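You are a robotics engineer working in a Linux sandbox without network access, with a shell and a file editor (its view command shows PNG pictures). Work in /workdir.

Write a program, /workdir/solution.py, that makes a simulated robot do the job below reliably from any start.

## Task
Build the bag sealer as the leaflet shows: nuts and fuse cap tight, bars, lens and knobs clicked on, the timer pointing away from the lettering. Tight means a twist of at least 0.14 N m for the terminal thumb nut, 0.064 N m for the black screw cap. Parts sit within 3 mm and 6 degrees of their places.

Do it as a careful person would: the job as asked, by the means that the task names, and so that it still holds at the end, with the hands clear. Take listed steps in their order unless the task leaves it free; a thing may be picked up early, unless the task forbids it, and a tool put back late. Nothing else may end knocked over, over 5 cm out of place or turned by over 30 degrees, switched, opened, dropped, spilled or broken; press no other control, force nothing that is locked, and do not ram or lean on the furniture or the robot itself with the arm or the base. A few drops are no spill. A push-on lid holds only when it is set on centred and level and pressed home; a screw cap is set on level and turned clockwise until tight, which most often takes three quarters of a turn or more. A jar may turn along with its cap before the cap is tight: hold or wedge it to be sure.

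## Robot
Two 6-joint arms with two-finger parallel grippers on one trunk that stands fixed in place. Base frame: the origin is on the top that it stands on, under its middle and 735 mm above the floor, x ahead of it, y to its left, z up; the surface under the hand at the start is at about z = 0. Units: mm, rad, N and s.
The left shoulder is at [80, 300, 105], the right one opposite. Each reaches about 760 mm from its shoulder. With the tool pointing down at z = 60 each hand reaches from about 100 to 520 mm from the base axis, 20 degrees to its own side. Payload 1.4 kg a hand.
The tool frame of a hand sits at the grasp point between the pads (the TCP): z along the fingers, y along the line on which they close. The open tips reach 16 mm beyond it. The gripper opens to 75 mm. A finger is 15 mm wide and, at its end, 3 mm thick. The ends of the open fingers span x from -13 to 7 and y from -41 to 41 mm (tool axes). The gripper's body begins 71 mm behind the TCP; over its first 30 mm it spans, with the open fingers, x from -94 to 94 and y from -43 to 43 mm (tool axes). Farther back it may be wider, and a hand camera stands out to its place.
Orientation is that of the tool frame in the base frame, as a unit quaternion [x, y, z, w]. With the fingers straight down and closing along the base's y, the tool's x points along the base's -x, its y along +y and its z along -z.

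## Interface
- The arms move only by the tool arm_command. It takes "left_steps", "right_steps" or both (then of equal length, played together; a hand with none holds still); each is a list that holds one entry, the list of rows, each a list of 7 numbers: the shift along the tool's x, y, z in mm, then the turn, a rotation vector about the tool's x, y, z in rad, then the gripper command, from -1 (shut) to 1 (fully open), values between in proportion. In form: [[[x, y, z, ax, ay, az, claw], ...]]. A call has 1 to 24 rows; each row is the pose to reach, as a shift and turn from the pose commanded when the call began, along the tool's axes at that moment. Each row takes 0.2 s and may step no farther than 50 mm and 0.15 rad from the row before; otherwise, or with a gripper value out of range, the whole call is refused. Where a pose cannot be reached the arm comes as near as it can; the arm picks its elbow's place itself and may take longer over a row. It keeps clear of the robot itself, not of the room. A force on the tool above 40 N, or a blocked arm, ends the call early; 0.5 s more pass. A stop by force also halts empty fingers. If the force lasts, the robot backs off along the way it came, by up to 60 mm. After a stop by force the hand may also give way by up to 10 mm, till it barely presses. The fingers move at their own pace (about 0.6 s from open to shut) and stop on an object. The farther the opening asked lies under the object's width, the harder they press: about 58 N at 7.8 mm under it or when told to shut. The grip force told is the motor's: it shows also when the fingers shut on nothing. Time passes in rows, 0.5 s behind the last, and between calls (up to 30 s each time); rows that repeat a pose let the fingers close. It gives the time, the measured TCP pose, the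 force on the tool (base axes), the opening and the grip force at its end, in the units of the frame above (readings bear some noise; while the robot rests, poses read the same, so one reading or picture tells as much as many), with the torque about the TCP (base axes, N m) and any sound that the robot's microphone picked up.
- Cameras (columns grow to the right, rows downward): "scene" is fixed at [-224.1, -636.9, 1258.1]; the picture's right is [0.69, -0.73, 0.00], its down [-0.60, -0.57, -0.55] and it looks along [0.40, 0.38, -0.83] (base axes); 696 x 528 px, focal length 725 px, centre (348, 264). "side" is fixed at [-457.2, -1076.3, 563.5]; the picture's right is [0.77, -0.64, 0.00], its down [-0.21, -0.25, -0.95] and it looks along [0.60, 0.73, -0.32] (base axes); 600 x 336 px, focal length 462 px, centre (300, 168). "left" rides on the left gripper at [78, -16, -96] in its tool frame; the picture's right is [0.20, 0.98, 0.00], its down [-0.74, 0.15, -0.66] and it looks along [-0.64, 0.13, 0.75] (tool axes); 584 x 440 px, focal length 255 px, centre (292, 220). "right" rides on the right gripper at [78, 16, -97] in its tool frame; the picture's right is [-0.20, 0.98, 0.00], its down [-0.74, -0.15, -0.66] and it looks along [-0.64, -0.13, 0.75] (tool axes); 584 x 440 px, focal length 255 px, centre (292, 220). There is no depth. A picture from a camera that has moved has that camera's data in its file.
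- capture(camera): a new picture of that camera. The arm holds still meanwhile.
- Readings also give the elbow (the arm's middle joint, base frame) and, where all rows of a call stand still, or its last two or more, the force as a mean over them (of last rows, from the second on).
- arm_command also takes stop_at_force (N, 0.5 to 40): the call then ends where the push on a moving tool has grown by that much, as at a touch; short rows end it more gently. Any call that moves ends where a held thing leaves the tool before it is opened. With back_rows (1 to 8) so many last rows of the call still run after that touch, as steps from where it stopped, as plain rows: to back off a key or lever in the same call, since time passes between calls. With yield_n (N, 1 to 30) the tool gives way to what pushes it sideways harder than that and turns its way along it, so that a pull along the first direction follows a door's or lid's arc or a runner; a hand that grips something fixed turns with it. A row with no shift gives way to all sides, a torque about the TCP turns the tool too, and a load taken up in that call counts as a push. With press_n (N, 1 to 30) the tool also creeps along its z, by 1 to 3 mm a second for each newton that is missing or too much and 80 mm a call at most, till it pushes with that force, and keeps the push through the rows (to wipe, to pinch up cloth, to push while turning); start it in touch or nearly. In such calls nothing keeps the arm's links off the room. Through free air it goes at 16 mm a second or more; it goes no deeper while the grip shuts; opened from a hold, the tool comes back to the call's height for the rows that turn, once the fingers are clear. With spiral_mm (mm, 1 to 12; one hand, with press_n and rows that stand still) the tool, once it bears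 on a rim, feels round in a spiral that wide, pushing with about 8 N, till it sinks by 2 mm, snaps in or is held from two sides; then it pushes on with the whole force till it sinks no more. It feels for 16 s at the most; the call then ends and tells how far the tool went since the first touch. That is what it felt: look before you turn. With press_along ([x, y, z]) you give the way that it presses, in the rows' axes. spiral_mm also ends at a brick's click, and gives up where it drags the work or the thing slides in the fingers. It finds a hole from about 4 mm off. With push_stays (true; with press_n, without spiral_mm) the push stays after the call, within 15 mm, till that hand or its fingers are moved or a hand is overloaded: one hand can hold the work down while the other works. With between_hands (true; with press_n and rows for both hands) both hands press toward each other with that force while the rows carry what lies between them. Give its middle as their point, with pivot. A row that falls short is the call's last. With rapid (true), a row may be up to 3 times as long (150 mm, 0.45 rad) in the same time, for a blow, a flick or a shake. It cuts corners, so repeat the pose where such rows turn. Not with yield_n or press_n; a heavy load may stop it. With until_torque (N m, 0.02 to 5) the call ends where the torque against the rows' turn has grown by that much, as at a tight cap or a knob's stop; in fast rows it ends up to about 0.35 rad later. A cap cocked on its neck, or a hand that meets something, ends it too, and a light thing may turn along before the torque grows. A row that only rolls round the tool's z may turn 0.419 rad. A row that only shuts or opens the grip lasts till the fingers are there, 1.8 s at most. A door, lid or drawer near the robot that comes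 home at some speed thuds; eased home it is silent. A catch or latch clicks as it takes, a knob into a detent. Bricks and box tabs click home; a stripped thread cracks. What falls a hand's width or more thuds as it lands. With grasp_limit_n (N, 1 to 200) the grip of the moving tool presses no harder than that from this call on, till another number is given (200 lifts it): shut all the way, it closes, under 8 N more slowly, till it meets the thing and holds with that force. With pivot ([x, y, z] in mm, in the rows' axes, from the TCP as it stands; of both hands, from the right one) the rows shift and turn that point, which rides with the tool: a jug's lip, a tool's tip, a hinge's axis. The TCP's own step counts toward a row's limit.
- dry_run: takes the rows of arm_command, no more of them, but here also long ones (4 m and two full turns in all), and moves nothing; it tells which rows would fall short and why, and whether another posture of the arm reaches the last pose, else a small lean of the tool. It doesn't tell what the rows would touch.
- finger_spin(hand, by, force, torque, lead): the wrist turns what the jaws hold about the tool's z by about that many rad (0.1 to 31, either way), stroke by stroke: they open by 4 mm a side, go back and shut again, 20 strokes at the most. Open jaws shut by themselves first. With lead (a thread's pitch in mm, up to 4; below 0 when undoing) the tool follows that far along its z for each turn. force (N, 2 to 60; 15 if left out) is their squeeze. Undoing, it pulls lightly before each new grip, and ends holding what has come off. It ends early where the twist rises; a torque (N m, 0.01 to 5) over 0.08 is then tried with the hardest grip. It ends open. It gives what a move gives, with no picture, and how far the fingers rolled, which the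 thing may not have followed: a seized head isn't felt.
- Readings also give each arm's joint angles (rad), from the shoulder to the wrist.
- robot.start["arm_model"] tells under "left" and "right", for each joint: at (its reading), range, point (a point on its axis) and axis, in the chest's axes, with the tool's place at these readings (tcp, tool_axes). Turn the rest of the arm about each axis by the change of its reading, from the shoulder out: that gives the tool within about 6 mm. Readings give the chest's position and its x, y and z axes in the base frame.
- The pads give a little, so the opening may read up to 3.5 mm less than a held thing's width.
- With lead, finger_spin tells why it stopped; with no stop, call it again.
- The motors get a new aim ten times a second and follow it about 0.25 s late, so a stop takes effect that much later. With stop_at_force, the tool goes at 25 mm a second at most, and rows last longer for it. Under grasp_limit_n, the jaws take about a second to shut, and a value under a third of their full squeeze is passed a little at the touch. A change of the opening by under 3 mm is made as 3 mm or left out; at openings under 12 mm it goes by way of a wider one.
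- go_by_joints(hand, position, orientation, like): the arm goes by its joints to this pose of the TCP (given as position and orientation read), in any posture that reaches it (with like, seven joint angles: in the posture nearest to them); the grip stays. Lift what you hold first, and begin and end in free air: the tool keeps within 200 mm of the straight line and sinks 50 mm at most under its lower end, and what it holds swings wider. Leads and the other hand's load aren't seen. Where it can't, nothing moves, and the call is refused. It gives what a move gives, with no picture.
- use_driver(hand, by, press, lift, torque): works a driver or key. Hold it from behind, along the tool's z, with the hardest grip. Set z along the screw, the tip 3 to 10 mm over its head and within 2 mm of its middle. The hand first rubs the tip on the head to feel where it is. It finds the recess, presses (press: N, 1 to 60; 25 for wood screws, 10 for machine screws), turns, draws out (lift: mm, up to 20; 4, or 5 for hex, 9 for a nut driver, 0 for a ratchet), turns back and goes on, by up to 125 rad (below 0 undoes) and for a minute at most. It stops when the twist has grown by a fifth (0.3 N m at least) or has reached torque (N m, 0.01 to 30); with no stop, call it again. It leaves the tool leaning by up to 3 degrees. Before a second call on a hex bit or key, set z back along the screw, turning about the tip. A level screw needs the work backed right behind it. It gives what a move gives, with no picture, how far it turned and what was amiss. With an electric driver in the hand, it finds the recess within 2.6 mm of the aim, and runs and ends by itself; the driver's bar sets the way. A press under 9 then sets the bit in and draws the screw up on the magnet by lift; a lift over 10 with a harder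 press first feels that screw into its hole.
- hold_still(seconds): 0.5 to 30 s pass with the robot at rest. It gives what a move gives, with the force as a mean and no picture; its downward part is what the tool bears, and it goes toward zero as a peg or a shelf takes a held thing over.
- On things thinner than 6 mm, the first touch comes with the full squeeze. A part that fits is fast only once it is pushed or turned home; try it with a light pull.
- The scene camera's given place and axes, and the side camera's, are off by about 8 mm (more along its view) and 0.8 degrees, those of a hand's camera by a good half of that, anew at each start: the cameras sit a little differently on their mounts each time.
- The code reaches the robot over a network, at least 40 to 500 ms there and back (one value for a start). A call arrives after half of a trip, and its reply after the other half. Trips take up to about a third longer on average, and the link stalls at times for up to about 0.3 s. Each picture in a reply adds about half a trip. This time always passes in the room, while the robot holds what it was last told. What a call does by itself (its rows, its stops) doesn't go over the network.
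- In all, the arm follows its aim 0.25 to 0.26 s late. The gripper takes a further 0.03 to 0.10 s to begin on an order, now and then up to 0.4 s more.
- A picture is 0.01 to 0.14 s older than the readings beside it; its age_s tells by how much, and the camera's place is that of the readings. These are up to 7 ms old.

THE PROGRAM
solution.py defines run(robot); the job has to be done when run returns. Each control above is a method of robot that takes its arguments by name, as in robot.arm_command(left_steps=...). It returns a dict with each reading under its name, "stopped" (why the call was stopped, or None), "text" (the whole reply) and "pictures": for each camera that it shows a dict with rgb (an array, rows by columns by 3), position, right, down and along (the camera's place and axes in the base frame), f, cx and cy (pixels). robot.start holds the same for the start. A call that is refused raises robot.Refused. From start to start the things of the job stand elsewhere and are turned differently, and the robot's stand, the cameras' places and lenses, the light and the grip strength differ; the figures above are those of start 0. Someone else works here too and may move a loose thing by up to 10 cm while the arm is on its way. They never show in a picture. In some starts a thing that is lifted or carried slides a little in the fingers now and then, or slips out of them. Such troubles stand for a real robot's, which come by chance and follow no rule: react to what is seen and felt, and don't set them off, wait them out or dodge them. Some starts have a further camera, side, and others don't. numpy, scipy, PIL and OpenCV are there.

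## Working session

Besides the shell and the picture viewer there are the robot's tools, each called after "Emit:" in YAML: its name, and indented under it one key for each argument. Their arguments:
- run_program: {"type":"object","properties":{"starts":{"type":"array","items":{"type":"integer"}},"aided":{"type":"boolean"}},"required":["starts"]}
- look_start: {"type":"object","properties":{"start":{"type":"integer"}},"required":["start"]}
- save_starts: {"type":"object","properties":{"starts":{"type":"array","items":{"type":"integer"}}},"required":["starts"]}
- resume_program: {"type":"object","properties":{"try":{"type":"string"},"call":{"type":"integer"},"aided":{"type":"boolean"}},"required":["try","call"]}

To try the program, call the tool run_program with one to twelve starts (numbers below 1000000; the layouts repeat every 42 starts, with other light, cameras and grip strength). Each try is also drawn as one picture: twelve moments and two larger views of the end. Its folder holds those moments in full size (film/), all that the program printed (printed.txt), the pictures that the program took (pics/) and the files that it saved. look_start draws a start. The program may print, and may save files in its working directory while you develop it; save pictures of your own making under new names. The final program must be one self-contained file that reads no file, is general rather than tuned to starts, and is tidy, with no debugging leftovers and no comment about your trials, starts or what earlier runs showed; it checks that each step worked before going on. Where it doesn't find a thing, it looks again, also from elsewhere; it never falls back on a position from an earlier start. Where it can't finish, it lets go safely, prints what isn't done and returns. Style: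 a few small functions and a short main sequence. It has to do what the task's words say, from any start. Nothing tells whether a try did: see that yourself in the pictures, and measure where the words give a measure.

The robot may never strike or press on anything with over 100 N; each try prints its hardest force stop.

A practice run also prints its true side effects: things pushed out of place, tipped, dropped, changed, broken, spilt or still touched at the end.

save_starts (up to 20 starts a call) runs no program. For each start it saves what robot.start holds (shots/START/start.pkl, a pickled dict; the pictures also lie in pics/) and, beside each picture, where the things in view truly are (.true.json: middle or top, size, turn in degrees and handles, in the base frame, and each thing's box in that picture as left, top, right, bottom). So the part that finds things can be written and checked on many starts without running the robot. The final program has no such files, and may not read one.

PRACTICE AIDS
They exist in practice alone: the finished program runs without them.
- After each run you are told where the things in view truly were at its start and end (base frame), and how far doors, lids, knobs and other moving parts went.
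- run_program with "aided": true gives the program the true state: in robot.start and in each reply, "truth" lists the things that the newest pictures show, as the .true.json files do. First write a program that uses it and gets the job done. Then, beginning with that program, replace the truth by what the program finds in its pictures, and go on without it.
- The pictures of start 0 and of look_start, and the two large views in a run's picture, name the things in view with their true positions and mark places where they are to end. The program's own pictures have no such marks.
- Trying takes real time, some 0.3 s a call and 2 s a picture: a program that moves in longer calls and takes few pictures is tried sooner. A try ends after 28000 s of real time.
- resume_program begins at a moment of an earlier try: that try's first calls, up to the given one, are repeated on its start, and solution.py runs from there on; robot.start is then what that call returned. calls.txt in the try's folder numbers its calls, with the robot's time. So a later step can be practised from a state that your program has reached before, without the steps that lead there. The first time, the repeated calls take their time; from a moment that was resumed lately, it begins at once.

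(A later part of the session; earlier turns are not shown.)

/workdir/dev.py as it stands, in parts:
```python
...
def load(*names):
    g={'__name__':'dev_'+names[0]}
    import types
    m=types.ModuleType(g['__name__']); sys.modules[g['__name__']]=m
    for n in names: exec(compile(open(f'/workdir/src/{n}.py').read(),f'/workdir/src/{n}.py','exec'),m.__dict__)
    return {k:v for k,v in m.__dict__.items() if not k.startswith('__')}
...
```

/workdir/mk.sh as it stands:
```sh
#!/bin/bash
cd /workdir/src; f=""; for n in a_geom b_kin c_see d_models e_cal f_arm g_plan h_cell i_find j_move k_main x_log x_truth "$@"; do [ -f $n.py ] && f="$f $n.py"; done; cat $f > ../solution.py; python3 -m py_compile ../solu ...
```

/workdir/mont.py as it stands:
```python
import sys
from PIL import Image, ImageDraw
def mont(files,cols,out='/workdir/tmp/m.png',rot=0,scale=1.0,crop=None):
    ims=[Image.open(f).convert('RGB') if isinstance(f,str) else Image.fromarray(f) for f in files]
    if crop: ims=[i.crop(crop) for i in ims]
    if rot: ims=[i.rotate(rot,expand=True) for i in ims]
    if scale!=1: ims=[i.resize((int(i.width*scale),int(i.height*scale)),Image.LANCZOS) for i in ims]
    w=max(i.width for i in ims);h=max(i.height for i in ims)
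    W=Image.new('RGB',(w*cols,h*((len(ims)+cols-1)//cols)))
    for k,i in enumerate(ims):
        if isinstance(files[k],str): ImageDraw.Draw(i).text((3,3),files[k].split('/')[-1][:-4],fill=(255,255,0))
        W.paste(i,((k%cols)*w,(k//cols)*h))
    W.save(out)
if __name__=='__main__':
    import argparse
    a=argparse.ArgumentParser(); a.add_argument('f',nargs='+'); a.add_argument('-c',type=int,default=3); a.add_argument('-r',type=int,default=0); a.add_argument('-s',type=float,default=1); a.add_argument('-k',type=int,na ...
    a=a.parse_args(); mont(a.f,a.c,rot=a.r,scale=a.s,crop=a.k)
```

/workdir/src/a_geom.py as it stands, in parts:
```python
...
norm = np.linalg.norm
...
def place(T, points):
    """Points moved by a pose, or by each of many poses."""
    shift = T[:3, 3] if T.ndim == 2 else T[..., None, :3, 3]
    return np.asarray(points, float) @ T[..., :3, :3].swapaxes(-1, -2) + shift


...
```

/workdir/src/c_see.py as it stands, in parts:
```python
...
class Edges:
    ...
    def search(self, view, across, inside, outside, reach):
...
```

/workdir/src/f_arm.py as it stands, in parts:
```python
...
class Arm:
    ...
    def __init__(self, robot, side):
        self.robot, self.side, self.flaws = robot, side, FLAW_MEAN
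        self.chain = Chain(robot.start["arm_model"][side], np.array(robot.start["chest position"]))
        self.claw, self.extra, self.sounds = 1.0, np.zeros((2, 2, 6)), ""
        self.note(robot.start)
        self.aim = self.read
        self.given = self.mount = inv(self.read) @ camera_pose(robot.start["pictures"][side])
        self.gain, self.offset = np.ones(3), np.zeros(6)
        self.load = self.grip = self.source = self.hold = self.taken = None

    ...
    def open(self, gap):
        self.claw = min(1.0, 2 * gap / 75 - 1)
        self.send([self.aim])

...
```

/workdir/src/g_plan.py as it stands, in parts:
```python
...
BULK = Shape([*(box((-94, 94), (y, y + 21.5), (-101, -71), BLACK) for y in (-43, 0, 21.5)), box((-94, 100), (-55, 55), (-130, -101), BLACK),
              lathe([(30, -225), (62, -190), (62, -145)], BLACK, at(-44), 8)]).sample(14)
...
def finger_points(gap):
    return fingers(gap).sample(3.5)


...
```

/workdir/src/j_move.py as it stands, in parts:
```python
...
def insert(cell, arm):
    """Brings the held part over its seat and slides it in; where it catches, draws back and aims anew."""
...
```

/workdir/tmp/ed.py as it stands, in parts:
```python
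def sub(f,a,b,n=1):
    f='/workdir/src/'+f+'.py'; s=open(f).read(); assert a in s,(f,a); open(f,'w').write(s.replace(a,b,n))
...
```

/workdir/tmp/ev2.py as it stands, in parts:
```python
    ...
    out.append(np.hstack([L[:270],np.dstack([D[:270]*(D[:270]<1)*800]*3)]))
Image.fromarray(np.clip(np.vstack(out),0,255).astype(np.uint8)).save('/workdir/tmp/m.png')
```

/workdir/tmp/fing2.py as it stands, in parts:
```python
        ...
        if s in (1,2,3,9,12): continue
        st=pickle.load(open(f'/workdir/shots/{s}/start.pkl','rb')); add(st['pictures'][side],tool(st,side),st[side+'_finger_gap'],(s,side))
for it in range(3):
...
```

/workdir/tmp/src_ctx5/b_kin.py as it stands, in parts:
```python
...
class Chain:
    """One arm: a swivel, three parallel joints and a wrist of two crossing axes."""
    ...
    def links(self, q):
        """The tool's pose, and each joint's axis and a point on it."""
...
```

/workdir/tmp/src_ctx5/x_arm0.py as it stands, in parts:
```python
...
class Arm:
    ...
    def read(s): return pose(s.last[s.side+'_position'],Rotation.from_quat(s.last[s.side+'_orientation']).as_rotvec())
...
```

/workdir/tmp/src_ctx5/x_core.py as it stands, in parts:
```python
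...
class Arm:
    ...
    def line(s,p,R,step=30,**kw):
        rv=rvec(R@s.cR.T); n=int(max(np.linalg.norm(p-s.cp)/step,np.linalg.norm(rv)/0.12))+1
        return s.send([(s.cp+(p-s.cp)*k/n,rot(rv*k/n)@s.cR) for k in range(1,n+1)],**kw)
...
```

```bash
cd /workdir && cat src/e8.py; cat tmp/ed.py; python3 - <<'E'
import pickle,collections,re
for s in (1,2):
    d=pickle.load(open(f'runs/024_start{s}/dry.pkl','rb'))
    c=collections.Counter(re.sub(r'[-\d.]+','#',x[3])[:260] for x in d)
    for k,v in c.most_common(12): print(v,repr(k))
    print()
E
```

```text
def run(robot):
    rng=np.random.default_rng(int(abs(robot.start['left_position'][0])*10)); cell=Cell(robot); out=[]; t0=time.time()
    for arm in cell.arms:
        arm.anchor(); arm.follow([posture(arm,*PARKED)])
    for arm in cell.arms:
        k=1 if arm.side=='left' else -1; n=0
        while n<330:
            a=rng.uniform(-100,60); r=rng.uniform(70,260) if n%3 else rng.uniform(260,430); z=rng.uniform(5,110)
            T=at(*arm.chain.points[0,:2])@turn(Z,a*k)@at(r,0,z)@turn(Z,rng.uniform(0,360))@turn(Y,rng.uniform(-60,60))@DOWN
            q,room=arm.chain.solve(T)
            if room[0]<.05 or T[0,3]<80: continue
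            n+=1
            q0=posture(arm,*PARKED); P=arm.chain.forward(np.linspace(q0,q[0],7)[1:])
            rows=[[*map(float,twist(inv(arm.aim)@U)),1.0] for U in P]
            try: txt=robot.dry_run(**{arm.side+'_steps':[rows]})['text']
            except robot.Refused as e: txt='REFUSED '+str(e)
            out.append((arm.side,T,q[0],txt))
    pickle.dump(out,open('dry.pkl','wb')); log(time.time()-t0)
def sub(f,a,b,n=1):
    f='/workdir/src/'+f+'.py'; s=open(f).read(); assert a in s,(f,a); open(f,'w').write(s.replace(a,b,n))
def cut(f,a,b,new):
    """replace from marker a up to (not including) marker b"""
    f='/workdir/src/'+f+'.py'; s=open(f).read(); i=s.index(a); j=s.index(b,i+1) if b else len(s); open(f,'w').write(s[:i]+new+s[j:])
500 'every row is in reach'
26 "left hand would fall short: row # (row #: the arm would meet the robot's body; short by # mm and # rad; no clear posture reaches the last pose from here; it does with the tool turned by [#, #, #] rad about the base axes)"
26 "right hand would fall short: row # (row #: the arm would meet the robot's body; short by # mm and # rad; no clear posture reaches the last pose from here; it does with the tool turned by [#, #, #] rad about the base axes)"
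19 "right hand would fall short: row #, # (row #: the arm would meet the robot's body; short by # mm and # rad; no clear posture reaches the last pose from here)"
13 "left hand would fall short: row #, # (row #: the arm would meet the robot's body; short by # mm and # rad; no clear posture reaches the last pose from here)"
13 "right hand would fall short: row # (row #: the arm would meet the robot's body; short by # mm and # rad; no clear posture reaches the last pose from here)"
12 "left hand would fall short: row # (row #: the arm would meet the robot's body; short by # mm and # rad; no clear posture reaches the last pose from here)"
9 "left hand would fall short: row #, # (row #: the arm would meet the robot's body; short by # mm and # rad; no clear posture reaches the last pose from here; it does with the tool turned by [#, #, #] rad about the base axes)"
9 'left hand would fall short: row # (row #: joint # at its end (# is at the shoulder); short by # mm and # rad; another posture of the arm reaches the last pose)'
7 "right hand would fall short: row #, # (row #: the arm would meet the robot's body; short by # mm and # rad; no clear posture reaches the last pose from here; it does with the tool turned by [#, #, #] rad about the base axes)"
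6 "left hand would fall short: row #, #, # (row #: the arm would meet the robot's body; short by # mm and # rad; no clear posture reaches the last pose from here)"
4 'right hand would fall short: row # (row #: joint # at its end (# is at the shoulder); short by # mm and # rad; no clear posture reaches the last pose from here; it does with the tool turned by [#, #, #] rad about the base axes)'

512 'every row is in reach'
27 "right hand would fall short: row # (row #: the arm would meet the robot's body; short by # mm and # rad; no clear posture reaches the last pose from here; it does with the tool turned by [#, #, #] rad about the base axes)"
23 "left hand would fall short: row # (row #: the arm would meet the robot's body; short by # mm and # rad; no clear posture reaches the last pose from here; it does with the tool turned by [#, #, #] rad about the base axes)"
19 "right hand would fall short: row # (row #: the arm would meet the robot's body; short by # mm and # rad; no clear posture reaches the last pose from here)"
16 "right hand would fall short: row #, # (row #: the arm would meet the robot's body; short by # mm and # rad; no clear posture reaches the last pose from here)"
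15 "left hand would fall short: row #, # (row #: the arm would meet the robot's body; short by # mm and # rad; no clear posture reaches the last pose from here)"
14 "left hand would fall short: row # (row #: the arm would meet the robot's body; short by # mm and # rad; no clear posture reaches the last pose from here)"
9 'left hand would fall short: row # (row #: joint # at its end (# is at the shoulder); short by # mm and # rad; another posture of the arm reaches the last pose)'
5 'right hand would fall short: row # (row #: joint # at its end (# is at the shoulder); short by # mm and # rad; another posture of the arm reaches the last pose)'
5 "right hand would fall short: row #, # (row #: the arm would meet the robot's body; short by # mm and # rad; no clear posture reaches the last pose from here; it does with the tool turned by [#, #, #] rad about the base axes)"
3 "left hand would fall short: row #, # (row #: the arm would meet the robot's body; short by # mm and # rad; no clear posture reaches the last pose from here; it does with the tool turned by [#, #, #] rad about the base axes)"
3 "left hand would fall short: row #, #, # (row #: the arm would meet the robot's body; short by # mm and # rad; no clear posture reaches the last pose from here)"
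```

```bash
cd /workdir && cat dev.py | head -40; cat > tmp/selfc.py <<'E'
import sys; sys.path.insert(0,'/workdir')
import pickle,re,numpy as np
src=''.join(open(f'/workdir/src/{n}.py').read() for n in 'a_geom b_kin c_see d_models e_cal f_arm g_plan'.split())
exec(src)
rows=[]
for s in (1,2):
    st=pickle.load(open(f'/workdir/shots/{s}/start.pkl','rb'))
    ch={sd:Chain(st['arm_model'][sd],np.array(st['chest position'])) for sd in ('left','right')}
    if s==1: print(ch['left'].points.round(0), ch['left'].limits.round(2))
    for side,T,q,txt in pickle.load(open(f'/workdir/runs/024_start{s}/dry.pkl','rb')):
        c=ch[side]; bad='no clear posture' in txt and 'body' in txt
        if not bad and 'every row' not in txt: 
            continue
        _,ax,pts=c.links(q)
        P=place(T,BULK); F=place(T,finger_points(75))
        A=np.vstack([P,F])
        rr=norm(A[:,:2]-pts[0,:2],axis=1)
        def seg(P,a,b):
            t=np.clip((P-a)@(b-a)/((b-a)@(b-a)),0,1); return norm(P-a-t[:,None]*(b-a),axis=1).min()
        short=float(re.search(r'short by ([\d.]+) mm',txt).group(1)) if bad else 0
        rows.append((bad,short,rr.min(),seg(A,pts[0]*[1,1,0],pts[1]),seg(A,pts[1],pts[2]),seg(A,pts[2],pts[3]),seg(A,np.array([30,-20,0.]),np.array([30,-20,100.])),norm(pts[3]-pts[1]),norm(T[:2,3]-pts[0,:2]),*q,side=='left',*T[:3,3]))
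R=np.array(rows,float); np.save('/workdir/tmp/selfc.npy',R)
names='bad short rr base upper fore mast wrist tcp q1 q2 q3 q4 q5 q6 left x y z'.split()
import matplotlib; matplotlib.use('Agg'); import matplotlib.pyplot as plt
f,a=plt.subplots(2,3,figsize=(16,10))
for x,(i,j) in zip(a.flat,[(3,4),(3,7),(4,7),(11,12),(6,3),(8,18)]):
    x.scatter(R[:,i],R[:,j],c=np.where(R[:,0]>0,'r','b'),s=8); x.set_xlabel(names[i]); x.set_ylabel(names[j])
plt.tight_layout(); plt.savefig('/workdir/tmp/m.png',dpi=80)
E
python3 tmp/selfc.py
```

```text
import sys, json, pickle, glob, os
import numpy as np, cv2
from PIL import Image
from mont import mont
def load(*names):
    g={'__name__':'dev_'+names[0]}
    import types
    m=types.ModuleType(g['__name__']); sys.modules[g['__name__']]=m
    for n in names: exec(compile(open(f'/workdir/src/{n}.py').read(),f'/workdir/src/{n}.py','exec'),m.__dict__)
    return {k:v for k,v in m.__dict__.items() if not k.startswith('__')}
def pic(path):
    j=json.load(open(path[:-4]+'.json')); j['rgb']=np.array(Image.open(path).convert('RGB')); return j
STARTS=[1,2,3,7,9,10,12,16]
def data(s,run='014'):
    D=pickle.load(open(f'/workdir/runs/{run}_start{s}/data.pkl','rb'))
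    for v in D['views']: v['pic']['rgb']=cv2.imdecode(v['pic']['rgb'],1)
    return D
[[ 60. 300.  64.]
 [ 80. 300. 105.]
 [192. 300. 344.]
 [444. 300. 352.]
 [483. 300. 278.]
 [443. 300. 243.]] [[-2.58  3.02]
 [-1.54  2.06]
 [ 0.03  3.05]
 [-1.54  1.54]
 [ 0.03  3.11]
 [-2.06  2.06]]Traceback (most recent call last):
  File "/workdir/tmp/selfc.py", line 24, in <module>
    import matplotlib; matplotlib.use('Agg'); import matplotlib.pyplot as plt
    ^^^^^^^^^^^^^^^^^
ModuleNotFoundError: No module named 'matplotlib'
```

```bash
cd /workdir && cat > tmp/plot.py <<'E'
import numpy as np, cv2
def scat(series,xl='',yl='',W=520,H=420):
    im=np.full((H,W,3),255,np.uint8)
    x=np.concatenate([s[0] for s in series]); y=np.concatenate([s[1] for s in series])
    x0,x1,y0,y1=x.min(),x.max(),y.min(),y.max()
    fx=lambda v:(45+(v-x0)/(x1-x0+1e-9)*(W-60)).astype(int); fy=lambda v:(H-30-(v-y0)/(y1-y0+1e-9)*(H-45)).astype(int)
    for v in np.linspace(x0,x1,6): cv2.line(im,(int(fx(v)),0),(int(fx(v)),H-28),(225,225,225)); cv2.putText(im,'%.3g'%v,(int(fx(v))-14,H-14),0,.4,(0,0,0))
    for v in np.linspace(y0,y1,6): cv2.line(im,(42,int(fy(v))),(W,int(fy(v))),(225,225,225)); cv2.putText(im,'%.3g'%v,(2,int(fy(v))+4),0,.4,(0,0,0))
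    for s in series:
        for a,b in zip(fx(s[0]),fy(s[1])): cv2.circle(im,(int(a),int(b)),2,s[2],-1)
    cv2.putText(im,yl+' vs '+xl,(50,12),0,.5,(0,0,0)); return im
def grid(ims,c=3):
    while len(ims)%c: ims.append(ims[0]*0+255)
    cv2.imwrite('/workdir/tmp/m.png',np.vstack([np.hstack(ims[i:i+c]) for i in range(0,len(ims),c)]))
E
python3 - <<'E'
s=open('/workdir/tmp/selfc.py').read()
s=s[:s.index('import matplotlib')]+'''
sys.path.insert(0,'/workdir/tmp'); from plot import *
b=R[:,0]>0
grid([scat([(R[~b,i],R[~b,j],(255,0,0)),(R[b,i],R[b,j],(0,0,255))],names[i],names[j]) for i,j in [(3,4),(3,7),(4,7),(11,12),(6,3),(8,18)]])
'''
open('/workdir/tmp/selfc.py','w').write(s)
E
python3 tmp/selfc.py >/dev/null
```

```text
(no output)
```

View /workdir/tmp/m.png

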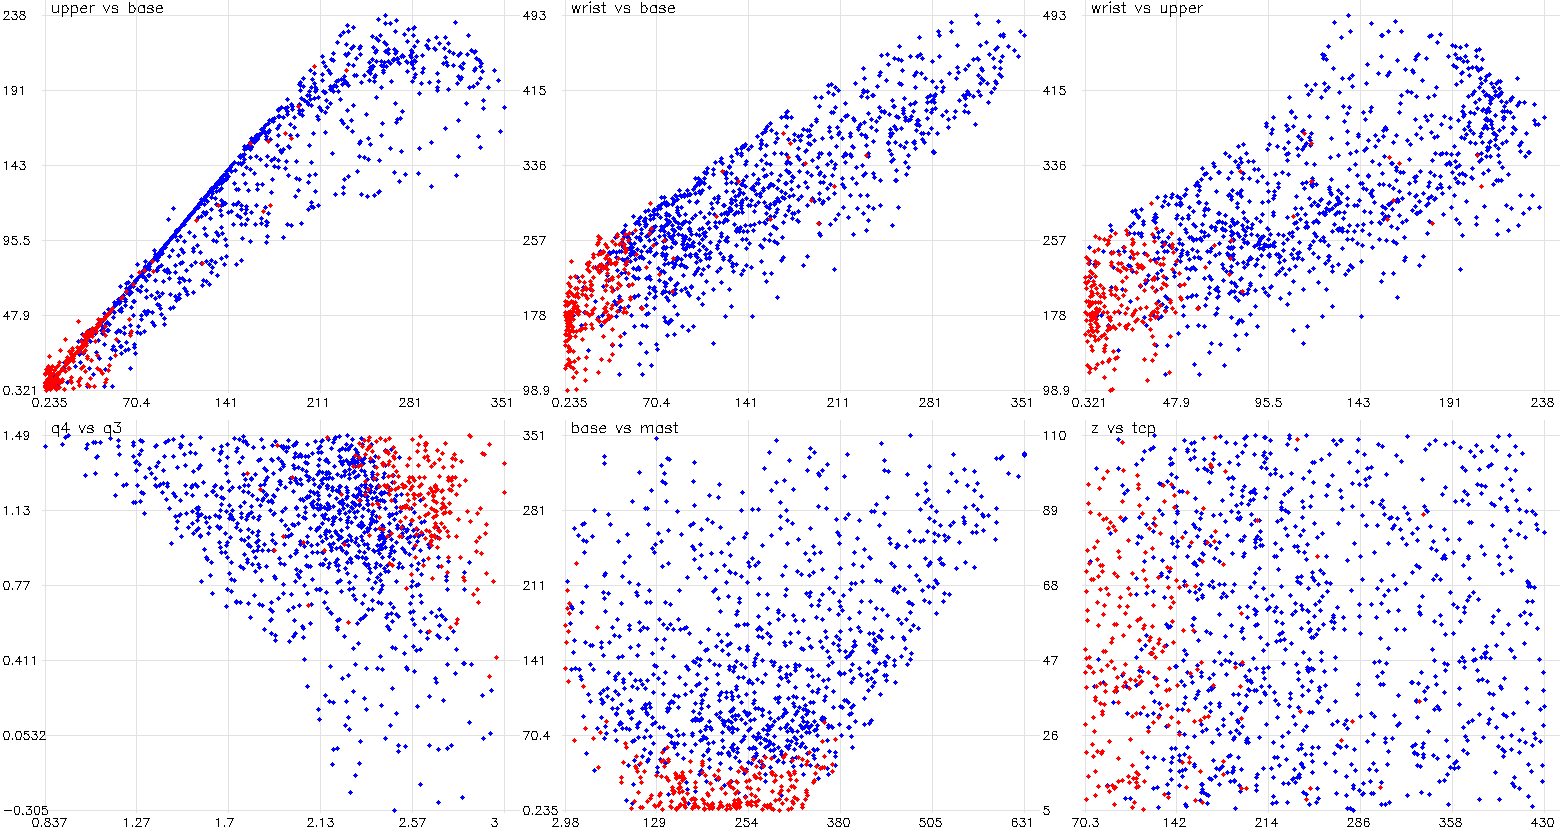

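```bash
cd /workdir && python3 - <<'E'
import numpy as np
np.set_printoptions(suppress=True,linewidth=200,precision=1)
R=np.load('tmp/selfc.npy'); b=R[:,0]>0
m=np.minimum(R[:,3],R[:,4])
print('bad short rr base upper fore mast wrist tcp q1 q2 q3 q4 q5 q6 left x y z')
print(R[b&(m>48)][np.argsort(m[b&(m>48)])])
for t in (40,45,50,55,60,65,70): print(t,((m>t)&b).sum(),((m<t)&~b).sum())
print(np.sort(R[~b,6])[:30])
E
grep -n "robot's body" runs/023_start*/log.txt | cut -c1-260 | head
```

```text
bad short rr base upper fore mast wrist tcp q1 q2 q3 q4 q5 q6 left x y z
[[   1.     3.    67.2   49.    49.    16.2  300.7  221.1  136.    -0.1   -0.5    2.5    1.2    1.4   -2.     1.   194.1  322.7   44.7]
 [   1.     6.    66.6   49.7   49.7   12.3  276.6  208.6  146.6   -0.6   -0.4    2.6    1.3    1.     1.     1.   195.9  245.4   81.3]
 [   1.     9.    59.2   49.9   49.9   13.6  356.7  196.1  154.7   -1.1   -0.5    2.6    1.2    0.6   -1.8    1.   206.5  349.9   55.1]
 [   1.     7.    66.9   50.3   50.3   10.3  101.2  193.8  160.4    1.1   -0.6    2.6    0.9    1.2   -1.     0.   104.  -145.7   30.1]
 [   1.     4.    61.7   51.7   51.7    8.1  304.   209.8  166.2   -0.6   -0.6    2.5    1.2    1.1    1.5    1.   224.1  274.2   79.7]
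 [   1.    14.    72.4   58.4   58.4    9.8   87.3  184.5  151.4    1.5   -0.4    2.7    1.     2.    -1.3    0.   172.7 -198.8   32.9]
 [   1.     4.    71.8   59.1   59.1    8.9  143.2  184.4  144.3    0.9   -0.3    2.7    1.     2.    -1.1    0.   204.  -292.7   26.1]
 [   1.     3.    77.6   62.8   62.8    7.7   85.7  228.1  144.4    1.4   -0.2    2.5    1.2    2.1   -0.9    0.   183.  -224.4   67.2]
 [   1.     6.    82.    67.4   67.4    8.    41.3  251.2  141.8    1.5   -0.4    2.4    1.4    2.     2.     0.   108.7 -166.7   69.2]
 [   1.    22.    85.5   72.6   75.1    9.3   51.5  220.2  146.3    2.     0.     2.5    1.     2.    -0.8    0.   107.2 -161.6   18.4]
 [   1.    18.    95.7   83.1   75.3    8.6   59.   237.2  152.     1.8    0.1    2.4    1.     2.    -0.7    1.   133.3  166.9   18.4]
 [   1.    18.    89.7   76.    76.    12.8   30.3  256.5  147.5    1.8   -0.1    2.3    1.2    1.9   -0.7    0.   105.2 -159.5   55.2]
 [   1.    43.   130.   120.3   80.8   14.3    7.6  328.9  192.2    1.8    0.3    2.     1.3    1.8   -0.4    0.    84.  -109.3   39.6]
 [   1.     5.    95.1   81.9   81.9    8.8  357.1  202.4  166.6   -1.4   -0.2    2.6    1.     1.1    1.1    0.   191.9 -401.6   31.3]
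 [   1.     7.   134.3  116.   108.     7.5   28.2  281.1  192.5    1.7    0.1    2.2    1.2    2.1   -0.8    1.   147.7  128.7   60. ]
 [   1.     5.   164.7  166.8  113.7   16.2    7.1  368.8  251.9    1.5    0.3    1.8    1.3    1.7   -0.6    0.   120.3  -55.3   75.9]
 [   1.    50.   149.5  132.2  117.2   24.     3.   318.3  243.1    1.6    0.3    2.1    1.     1.7   -0.6    0.    86.5  -58.3    8. ]
 [   1.    26.   185.7  172.4  117.4   12.2    3.4  357.9  246.3    1.6    0.5    1.9    1.2    1.9   -0.6    0.   141.8  -67.7   11.1]
 [   1.    11.   173.1  156.7  156.7   10.4    5.3  278.3  239.1    1.3   -0.1    2.2    1.     2.     1.6    0.   135.9  -73.2   32.6]
 [   1.    30.   173.2  170.7  157.9    7.9   47.   343.2  236.7    1.6   -0.     1.9    1.4    2.     2.     1.    85.3   64.8  108.8]
 [   1.    89.   203.6  188.3  159.6   17.     6.5  298.1  270.8    2.     0.4    2.2    0.9    2.3   -1.1    0.    89.1  -30.7   24.5]
 [   1.    14.   198.1  184.   162.9   23.7    9.3  337.2  279.6    1.5    0.2    2.     1.     1.7   -0.9    1.   133.3   30.2   29.8]
 [   1.    57.   207.6  193.8  180.1   17.1    9.4  274.6  301.3    1.6    0.1    2.3    0.6    2.2    1.2    0.   126.9   -6.2   11.4]
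 [   1.    85.   242.8  230.5  203.3   15.9   18.8  345.2  335.1    1.8    0.1    1.9    0.9    2.3    1.3    0.    80.1   34.6   87.8]
 [   1.     4.   224.3  205.9  205.6    9.9    6.3  313.5  331.8    1.4    0.1    2.1    0.7    2.1    1.1    0.   175.3   11.1   35.5]]
40 43 71
45 32 90
50 22 113
55 20 137
60 18 169
65 17 198
70 16 225
[ 6.5 10.5 11.2 11.9 13.9 14.6 15.3 15.4 17.  21.8 22.6 24.4 25.1 25.7 26.9 27.2 27.9 28.  29.3 29.9 30.4 31.7 32.1 32.9 35.  37.4 37.5 37.9 40.  41.2]
runs/023_start0/log.txt:1530:      >> right hand out of reach, approached as far as the arm can: row 8 (row 8: the arm would meet the robot's body; short by 5.0 mm and 0.087 rad) []
runs/023_start0/log.txt:1553:      >> right hand out of reach, approached as far as the arm can: row 1 (row 1: the arm would meet the robot's body; short by 4.0 mm and 0.017 rad) []
runs/023_start0/log.txt:1576:      >> right hand out of reach, approached as far as the arm can: row 2 (row 2: the arm would meet the robot's body; short by 4.0 mm and 0.0 rad) []
runs/023_start0/log.txt:1599:      >> right hand out of reach, approached as far as the arm can: row 4 (row 4: the arm would meet the robot's body; short by 4.0 mm and 0.0 rad) []
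runs/023_start0/log.txt:1622:      >> right hand out of reach, approached as far as the arm can: row 4 (row 4: the arm would meet the robot's body; short by 4.0 mm and 0.017 rad) []
runs/023_start0/log.txt:1645:      >> right hand out of reach, approached as far as the arm can: row 4 (row 4: the arm would meet the robot's body; short by 7.0 mm and 0.017 rad) []
runs/023_start1/log.txt:615:      >> right hand out of reach, approached as far as the arm can: row 2 (row 2: the arm would meet the robot's body; short by 12.0 mm and 0.035 rad) []
```

```bash
cd /workdir && cat > tmp/selfc2.py <<'E'
import sys; sys.path.insert(0,'/workdir')
import pickle,re,numpy as np
src=''.join(open(f'/workdir/src/{n}.py').read() for n in 'a_geom b_kin c_see d_models e_cal f_arm g_plan'.split())
exec(src)
np.set_printoptions(suppress=True,linewidth=200,precision=1)
D=[]
for s in (1,2):
    st=pickle.load(open(f'/workdir/shots/{s}/start.pkl','rb'))
    ch={sd:Chain(st['arm_model'][sd],np.array(st['chest position'])) for sd in ('left','right')}
    for side,T,q,txt in pickle.load(open(f'/workdir/runs/024_start{s}/dry.pkl','rb')):
        c=ch[side]; bad='no clear posture' in txt and 'body' in txt
        if not bad and 'every row' not in txt: continue
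        _,ax,pts=c.links(q)
        D.append((bad,side,T,q,pts,txt))
bad=np.array([d[0] for d in D]); T=np.array([d[2] for d in D]); PT=np.array([d[4] for d in D]); Q=np.array([d[3] for d in D])
A=place(T,np.vstack([BULK,finger_points(75)[::5]]))
base=PT[:,:1,:2]
def seg(P,a,b):
    a=a[:,None]; b=b[:,None]
    t=np.clip(((P-a)*(b-a)).sum(-1)/((b-a)**2).sum(-1),0,1); return norm(P-a-t[...,None]*(b-a),axis=-1)
m=np.minimum(seg(A,PT[:,0]*[1,1,0],PT[:,1]).min(1),seg(A,PT[:,1],PT[:,2]).min(1))
for k in np.flatnonzero(bad&(m>55)):
    P=A[k]; i=norm(P-(PT[k,0]*[1,1,0]+[0,0,20]),axis=1).argmin()
    print('%.0f'%m[k],D[k][1][0],'tcp',T[k,:3,3],'z',T[k,:3,2],'x',T[k,:3,0],'minx',P[P[:,0].argmin()],'low',P[:len(BULK)][P[:len(BULK),2].argmin()],re.search(r'row [\d, ]+\(',D[k][5]).group(0),re.search(r'short by [^;]*',D[k][5]).group(0))
E
python3 tmp/selfc2.py; python3 - <<'E'
from PIL import Image
a=Image.open('/workdir/shots/1/pics/000_scene.png'); print(a.size)
a.crop((60,180,560,528)).resize((1250,870),Image.LANCZOS).save('/workdir/tmp/m.png')
E
```

```text
158 l tcp [ 85.3  64.8 108.8] z [ 0.4  0.2 -0.9] x [-0.8 -0.3 -0.4] minx [-70.9  64.4 183.2] low [ -7.4 -16.3 132.5] row 6 ( short by 30.0 mm and 0.07 rad
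203 r tcp [80.1 34.6 87.8] z [ 0.7  0.3 -0.7] x [-0.7 -0.3 -0.7] minx [-91.3  27.8 110.8] low [-13.6 -47.4  72.8] row 6 ( short by 85.0 mm and 0.209 rad
67 r tcp [ 108.7 -166.7   69.2] z [ 0.4 -0.2 -0.9] x [-0.8  0.4 -0.5] minx [ -49.6 -147.6  136.3] low [ -14.5 -152.1   87.2] row 6 ( short by 6.0 mm and 0.017 rad
160 r tcp [ 89.1 -30.7  24.5] z [ 0.7  0.1 -0.7] x [0.7 0.1 0.7] minx [-122.7  -47.   130.2] low [-30.5   3.2   8.3] row 6 ( short by 89.0 mm and 5.585 rad
59 r tcp [ 204.  -292.7   26.1] z [ 0.2 -0.4 -0.9] x [ 0.4 -0.8  0.5] minx [  86.  -160.2  148. ] low [ 190.2 -169.1   42.2] row 6 ( short by 4.0 mm and 0.052 rad
63 r tcp [ 183.  -224.4   67.2] z [ 0.4 -0.4 -0.8] x [ 0.6 -0.6  0.6] minx [  20.5 -127.2  169.5] low [ 130.1 -110.8   70.4] row 6 ( short by 3.0 mm and 0.052 rad
206 r tcp [175.3  11.1  35.5] z [ 0.5  0.1 -0.8] x [-0.8 -0.2 -0.5] minx [12.3 30.5 90.1] low [ 70.3 -56.9  43.9] row 6 ( short by 4.0 mm and 0.0 rad
77 r tcp [ 105.2 -159.5   55.2] z [ 0.4 -0.2 -0.9] x [ 0.8 -0.4  0.5] minx [ -63.6 -117.9  182.2] low [ 24.8 -65.3  74.9] row 6 ( short by 18.0 mm and 0.227 rad
114 r tcp [120.3 -55.3  75.9] z [ 0.1 -0.2 -1. ] x [ 0.5 -0.8  0.3] minx [  7.1  21.8 175.9] low [ 98.6  60.4 119.1] row 6 ( short by 5.0 mm and 0.035 rad
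108 l tcp [147.7 128.7  60. ] z [ 0.5  0.3 -0.8] x [0.7 0.4 0.6] minx [-38.6  77.8 155.2] low [ 23.9 109.   58.7] row 6 ( short by 7.0 mm and 0.087 rad
163 l tcp [133.3  30.2  29.8] z [ 0.1  0.1 -1. ] x [0.7 0.7 0.1] minx [ 16.7  -0.9 149. ] low [29.5 -5.6 90.3] row 6 ( short by 14.0 mm and 0.087 rad
75 l tcp [133.3 166.9  18.4] z [ 0.5  0.3 -0.8] x [0.7 0.4 0.6] minx [-46.4 108.1 121.1] low [ 10.8 140.5  21.8] row 6 ( short by 18.0 mm and 0.262 rad
82 r tcp [ 191.9 -401.6   31.3] z [ 0.4  0.3 -0.9] x [0.7 0.4 0.5] minx [  19.6 -452.4  149.8] low [  69.6 -425.6   45.1] row 6 ( short by 5.0 mm and 0.07 rad
180 r tcp [126.9  -6.2  11.4] z [ 0.6  0.2 -0.8] x [-0.7 -0.2 -0.6] minx [-42.1   4.8  46.5] low [ 24.7 -78.6   5.2] row 6 ( short by 57.0 mm and 0.14 rad
58 r tcp [ 172.7 -198.8   32.9] z [ 0.4 -0.1 -0.9] x [ 0.9 -0.3  0.4] minx [   4.9 -140.5  161.1] low [  78.3 -120.5   58.9] row 6 ( short by 14.0 mm and 2.164 rad
73 r tcp [ 107.2 -161.6   18.4] z [ 0.5 -0.2 -0.9] x [ 0.8 -0.3  0.5] minx [ -76.2 -105.3  124.3] low [  7.8 -86.1  30.4] row 6 ( short by 22.0 mm and 3.037 rad
117 r tcp [141.8 -67.7  11.1] z [ 0.4 -0.4 -0.8] x [ 0.5 -0.6  0.6] minx [ -7.5  44.4 118.2] low [101.6  50.9  17.4] row 6 ( short by 26.0 mm and 0.175 rad
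117 r tcp [ 86.5 -58.3   8. ] z [ 0.1 -0.1 -1. ] x [ 0.6 -0.8  0.2] minx [-30.4  -4.9 118.6] low [51.5 50.  60.6] row 6 ( short by 50.0 mm and 0.279 rad
81 r tcp [  84.  -109.3   39.6] z [ 0.3 -0.4 -0.9] x [ 0.5 -0.7  0.5] minx [-62.   -2.2 156. ] low [43.7  8.8 52. ] row 6 ( short by 43.0 mm and 0.332 rad
158 r tcp [135.9 -73.2  32.6] z [ 0.4 -0.1 -0.9] x [-0.9  0.2 -0.4] minx [-15.1 -93.  114.8] low [ 15.  -88.   62.5] row 6 ( short by 11.0 mm and 0.017 rad
(696, 528)
```

View /workdir/tmp/m.png

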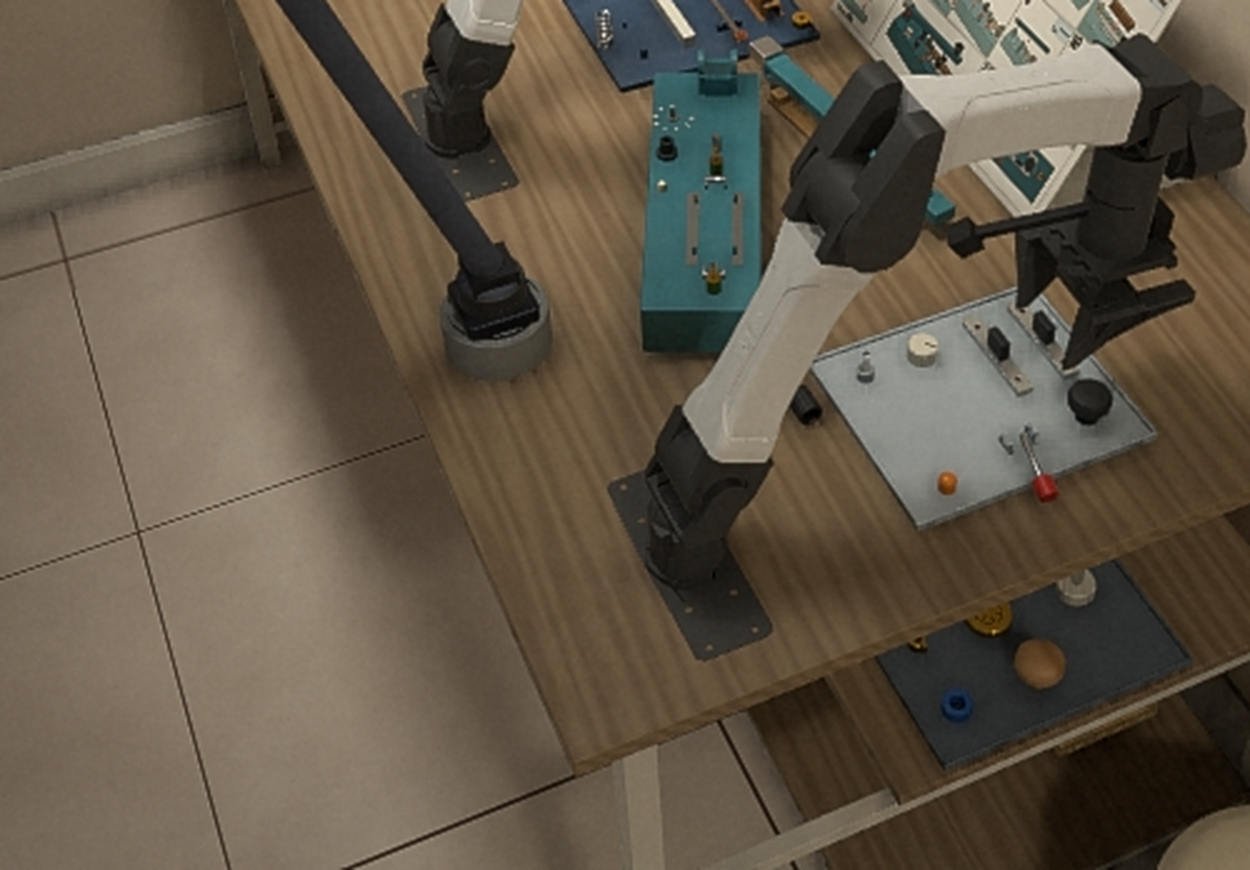

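```bash
cd /workdir && for s in 0 1 2 3; do echo "#### $s"; grep -E "^==|measure|TROUBLE" runs/023_start$s/log.txt | awk '/^==/{printf "\n%s:",$2; next} /TROUBLE/{printf " T!"; next} {printf " %s/%s",$2,$3}' | sed 's/0\././g' | cut -c1-420; echo; done
```

```text
#### 0

insulator: .74/.74 .50/.53 .66/.47 .50/.52 .66/.51 .62/.54 .52/.54 .57/.57 .52/.52 .52/.37 .51/.50 .54/.60 .70/.73 .50/.45 .53/.40 .57/.52 .64/.62 .54/.38 .51/.38 .42/.51 .42/.41 .43/.43 .41/.42 .41/.37 .43/.41 .34/.36 .37/.39 .39/.40 .34/.27 .42/.42 .37/.42 .39/.31 .39/.37 .42/.42 .42/.41 .45/.43 .41/.41 .41/.30 T! .37/.48 .75/.75 .62/.57 .64/.53 .59/.53 .58/.52 .56/.53 .65/.42 .60/.52 .55/.39 .56/.51 .60/.56 .53/.5
strip: .63/.62 .59/.58 .57/.57 .56/.56 .53/.54 .49/.50 .57/.58 .56/.56
nut: .56/.55 .61/.62 .59/.58 .58/.57 .60/.59 .56/.57 .54/.54
nut: .64/.63 .62/.64 .62/.60 .61/.53 .60/.54 .60/.50
cover: .68/.68 .67/.67 .62/.62 .61/.62 .61/.60 .60/.60 .60/.61 .59/.61
bar: .63/.64 .65/.65 .51/.52 .50/.52 .43/.54 .52/.54 .53/.53 .51/.51 .52/.52 .53/.51 .53/.54 .49/.49 .49/.50 .45/.45 .48/.43 .57/.61 .55/.61 .54/.62 .52/.54 .61/.64 .45/.45 .59/.63 .55/.57 .40/.46 .46/.49 .52/.52 .57/.56 .51/.48 .62/.62 .60/.61 .65/.68 .51/.45 .50/.52 .44/.46 .45/.47 .43/.46 .46/.46 T! .64/.65 .62/.59 .69/.69 .61/.61 .71/.71 .61/.61 .59/.54 .49/.52 .50/.48
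bar: .63/.62 .71/.70 .67/.67 .67/.67 .65/.65 .66/.66 .64/.65 .50/.55
spring: T! T! T! T! T! .62/.62 .60/.57 .56/.56 .55/.56 .56/.55 .57/.56 .62/.61
fuse: .46/.50 .52/.52 .59/.59 .57/.57 .58/.56 .58/.58 .55/.56 .38/.43
timer: .54/.56 .65/.67 .64/.64 .67/.68
lens: .70/.70 .40/.38 .38/.46 .40/.45 .40/.49 .35/.48 .37/.73 .36/.60
cap: .66/.68 .64/.65 T! T! T! T! T! T!

#### 1

insulator: .70/.70 .60/.37 .64/.63 .65/.65 .66/.65 .68/.68 .69/.70
strip: .72/.73 .67/.69 .68/.69 .67/.68 .71/.71
nut: .57/.56 .58/.55 .57/.53 .59/.54 .59/.55 .47/.43
nut: .58/.56 .56/.54 .55/.53 .55/.52 .53/.53
cover: .67/.66 .67/.63 .68/.68 .66/.64 .67/.66 .69/.67 .68/.67
bar: .57/.58 .71/.71 .64/.63 .57/.57 .52/.56
bar: .60/.60 .69/.69 .66/.65 .71/.70 .66/.66 .71/.70 .60/.58 .62/.62
spring: .67/.66 .58/.58 .57/.56 .57/.58 .58/.58
fuse: .47/.47 .53/.54 .61/.57 .58/.53 .59/.59 .43/.48
timer: .54/.53 .63/.62 .61/.61 .63/.63 .62/.62
lens: .64/.65 .36/.28 .35/.49 .24/.35 .32/.42 .35/.65 .68/.69 .69/.69 .68/.70 .66/.67 .68/.70 .68/.67 .66/.66 .67/.66 .68/.68 .65/.73 .65/.72
cap: .76/.75 .76/.75 .74/.74 .75/.71 .76/.73 .75/.72 .74/.70 .73/.70 .76/.74 .76/.74 .72/.68 .77/.75 .72/.68 .74/.71 .76/.74 .70/.70 .76/.74 .74/.70 .72/.71 .78/.75 .73/.73 .72/.67 T! .76/.74 .66/.65 .66/.65 .75/.75 .72/.72 .72/.72 .72/.72 .71/.72 .58/.61
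lever: .63/.65 .72/.71 .69/.69 .65/.66 .66/.67 .59/.61 .68/.69 .61/.72 .65/.66 .74/.74 .74/.74 .55/.56
pin: .61/.62 .62/.63 .57/.55 .58/.56 .59/.57 .58/.57 .56/.58 .58/.57 .59/.56 .57/.53 .54/.54 .59/.56 .53/.56 .59/.55 .59/.55 .59/.55 .58/.56 .32/.46
knob: .53/.54 .52/.53 .54/.54 .54/.53 .53/.54 .54/.55

#### 2

insulator: .68/.68 .67/.40 .61/.60 .63/.62 .61/.63 .62/.62
strip: .61/.62 .48/.48 .57/.56 .49/.50 .51/.52 .48/.48 .54/.53 .54/.54
nut: .64/.64 .63/.61 .63/.59 .61/.61 .62/.61 .63/.63
nut: .63/.65 stopped/in T! .64/.63 .65/.64 .64/.62 .64/.64 .65/.65 .63/.61
cover: .70/.71 .70/.70 .66/.66 .64/.63 .66/.66 .67/.67 .66/.66 .69/.70
bar: .55/.55 .74/.74 .71/.73 .70/.72 .71/.72 .72/.72 .73/.71 .66/.70 .66/.67 .62/.62 .63/.62 .64/.63 .69/.69 .67/.66
bar: T! .60/.60 .62/.62 T! .63/.63 .72/.72 .68/.69 .68/.68 .67/.68 .66/.66 .51/.54
spring: .65/.65 .69/.70 .67/.69 .67/.68 .66/.67 .68/.68 .68/.68 .64/.66
fuse: .44/.47 .50/.42 .40/.41 .45/.45 .48/.44 .32/.29
timer: .38/.53 .62/.62 .59/.59 .58/.58 .57/.57 .58/.58 .57/.56
lens: .54/.48 .35/.36 .29/.52 .39/.37 .37/.31 .36/.35 .40/.34 T! T! T! T! T! T!

#### 3

insulator: .72/.73 .45/.21 .60/.60 .57/.59 .58/.60 .58/.59 .66/.63
strip: .74/.75 .68/.68 .66/.66 .65/.65 .65/.66 .72/.71
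nut: .57/.58 .54/.52 .56/.55 .54/.53 .54/.53 .54/.53 .54/.53 .46/.47
nut: .54/.54 .63/.62 .62/.62 .62/.63 .64/.63 .62/.62 .62/.63 T!
cover: .64/.64 .35/.68 .65/.66 .58/.56 .63/.63 .69/.68
bar: .50/.50 .68/.66 .72/.73 .69/.69 .66/.64
bar: .56/.42 .50/.51 T! .53/.53 .69/.69 .60/.59 .63/.62 .62/.62 .64/.64 .65/.65 .53/.53
spring: .54/.47 T! .56/.48 .59/.59 .51/.55 .51/.53 .53/.58 .58/.58
fuse: .39/.40 .49/.47 .49/.48 .18/.19
timer: .34/.40 .60/.61 .61/.62 .60/.60 .60/.60 .62/.60
lens: .74/.74 .36/.32 .36/.41 .35/.54 .38/.71 .30/.39 .48/.43 .43/.47 stopped/in T! T! T! T! T! T!
```

```bash
cd /workdir && for s in 0 1 2 3; do echo "#### $s"; grep -E "^==|measure" runs/023_start$s/log.txt | awk '/^==/{p=$2; next} ($3-$2>0.07){print p,$0}' | cut -c1-150 | head -22; done; cat sn.py
```

```text
#### 0
insulator     measure 0.42 0.51 [-0.7 -0.1  0.1  0.3  1.5  0.7] [-16.   -0.3   4.    0.8  -2.3   1.9]
insulator     measure 0.37 0.48 [-0.3 -0.   0.   0.1 -0.4 -0. ] [ 5.3  0.2 -1.  -1.4 10.5 -2.6]
bar     measure 0.43 0.54 [-0.  -0.2 -0.1  0.6  0.4  0. ] [  2.3   0.2 -12.2  -6.9  -0.5  -0.1]
bar     measure 0.54 0.62 [-0.2 -0.3  2.6  0.9 -1.2 -0.9] [-0.8 -0.   8.8  6.5 -6.9 -1.1]
lens     measure 0.38 0.46 [-0.5  0.1  0.6  0.2 -0.5 -0. ] [ -1.2   0.1   8.    0.1 -18.7   0.1]
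lens     measure 0.40 0.49 [-0.8  0.1  1.   0.3 -0.9 -0. ] [ -0.9   0.1   8.7  -0.2 -13.5   0. ]
lens     measure 0.35 0.48 [-0.5 -0.1 -0.7 -0.2 -1.1 -0. ] [ 1.  -0.1 -4.9  0.2 -5.   0. ]
lens     measure 0.37 0.73 [-0.3 -0.3 -1.1  0.4 -2.   0.1] [ 0.7  0.  -6.3 -0.2 16.7 -0. ]
lens     measure 0.36 0.60 [ 0.1  0.1 -0.3 -0.1  1.  -0. ] [ 1.   0.1  8.4  0.1 -1.7  0. ]
#### 1
lens     measure 0.35 0.49 [ 0.1 -0.1 -0.2  0.1  0.2  0. ] [  0.5  -0.    8.2  -0.2 -21.4  -0. ]
lens     measure 0.24 0.35 [-0.6  0.2  0.7 -0.  -1.1 -0. ] [-1.   0.   2.5  0.1 -4.   0. ]
lens     measure 0.32 0.42 [ 0.4  0.1  1.1  0.  -0.5 -0. ] [-0.6 -0.1 -3.4 -0.  -1.6 -0. ]
lens     measure 0.35 0.65 [ 0.1 -0.1 -0.5 -0.1 -0.3 -0. ] [-0.2 -0.1 -7.9 -0.1  4.4 -0. ]
lens     measure 0.65 0.73 [ 0.5 -0.  -0.2 -0.1 -0.2 -0. ] [ 2.2  0.1 -1.6 -0.2 19.7 -0.1]
lever     measure 0.61 0.72 [ 2.4  0.2 -2.2  0.6  0.4  0.2] [ 2.8 -0.  -3.1 -0.2  1.5 -0.2]
pin     measure 0.32 0.46 [ 0.8 -0.  -0.   0.  -0.2 -0. ] [ 6.1 -0.1  3.8  1.  16.6  0.9]
#### 2
timer     measure 0.38 0.53 [-2.   0.   1.2  0.5 -0.3 -0.3] [-4.1 -0.3  2.7 -0.9  4.6  0.6]
lens     measure 0.29 0.52 [ 0.   0.1  0.5 -0.2 -0.2 -0. ] [ -2.4   0.1  12.4   0.  -20.2   0. ]
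#### 3
cover     measure 0.35 0.68 [-1.2 -0.9  6.7  1.1 -1.2  0.1] [ 1.9 -0.8  7.5  1.9 -0.5  0.4]
lens     measure 0.35 0.54 [-0.  -0.  -0.1  0.1  0.1 -0. ] [  0.3  -0.    7.8   0.  -20.1  -0. ]
lens     measure 0.38 0.71 [-1.2  0.  -0.8 -0.2 -0.3  0. ] [  0.8  -0.  -10.2  -0.1  16.3   0. ]
lens     measure 0.30 0.39 [-0.  0.  0. -0. -0. -0.] [ -1.3  -0.   10.8   0.1 -28.4  -0. ]
import sys; sys.path.insert(0,'/workdir')
from dev import *
globals().update(load('a_geom','c_see','d_models','x_dev'))
def show(f,w=110,scale=2,plain=False):
    d=pickle.load(open(f,'rb')); rgb=cv2.imdecode(d['rgb'],1)[...,::-1]
    v=View(dict(rgb=rgb,f=254.9,cx=292,cy=220),np.ones(3),d['T'],[(fingers(d['gap'],.7),inv(d['mount']))]); v.rgb=rgb.astype(np.float32)
    items=[(SHAPES.get(n) or body_shape(),T) for n,T in d['items']]
    sh,T=items[0]; c=place(T,(sh.points.min(0)+sh.points.max(0))/2)
    im=draw(v,[] if plain else items,scale,around(v,c,w),others=items); cv2.putText(im,f.split('/')[-2][-4:]+' '+f.split('/')[-1][:-4],(2,12),0,.45,(255,255,0)); return im
if __name__=='__main__':
    import argparse
    a=argparse.ArgumentParser(); a.add_argument('f',nargs='+'); a.add_argument('-c',type=int,default=4); a.add_argument('-w',type=int,default=100); a.add_argument('-s',type=int,default=2); a.add_argument('-p',action='store_true')
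    a=a.parse_args(); mont([show(f,a.w,a.s,a.p) for f in a.f],a.c)
```

```bash
cd /workdir && python3 sn.py $(ls runs/023_start0/s*_m_lens.pkl | head -4) $(ls runs/023_start3/s*_m_lens.pkl | head -4) -w 64 -s 3 -c 4; cp tmp/m.png tmp/m1.png; python3 sn.py $(ls runs/023_start0/s*_m_lens.pkl | head -4) $(ls runs/023_start3/s*_m_lens.pkl | head -4) -w 64 -s 3 -c 4 -p; python3 -c "
from PIL import Image
a,b=Image.open('/workdir/tmp/m1.png'),Image.open('/workdir/tmp/m.png'); print(a.size)
c=Image.new('RGB',(a.width,a.height*2)); c.paste(a,(0,0)); c.paste(b,(0,a.height)); c.save('/workdir/tmp/m.png')"
```

```text
(1536, 768)
```

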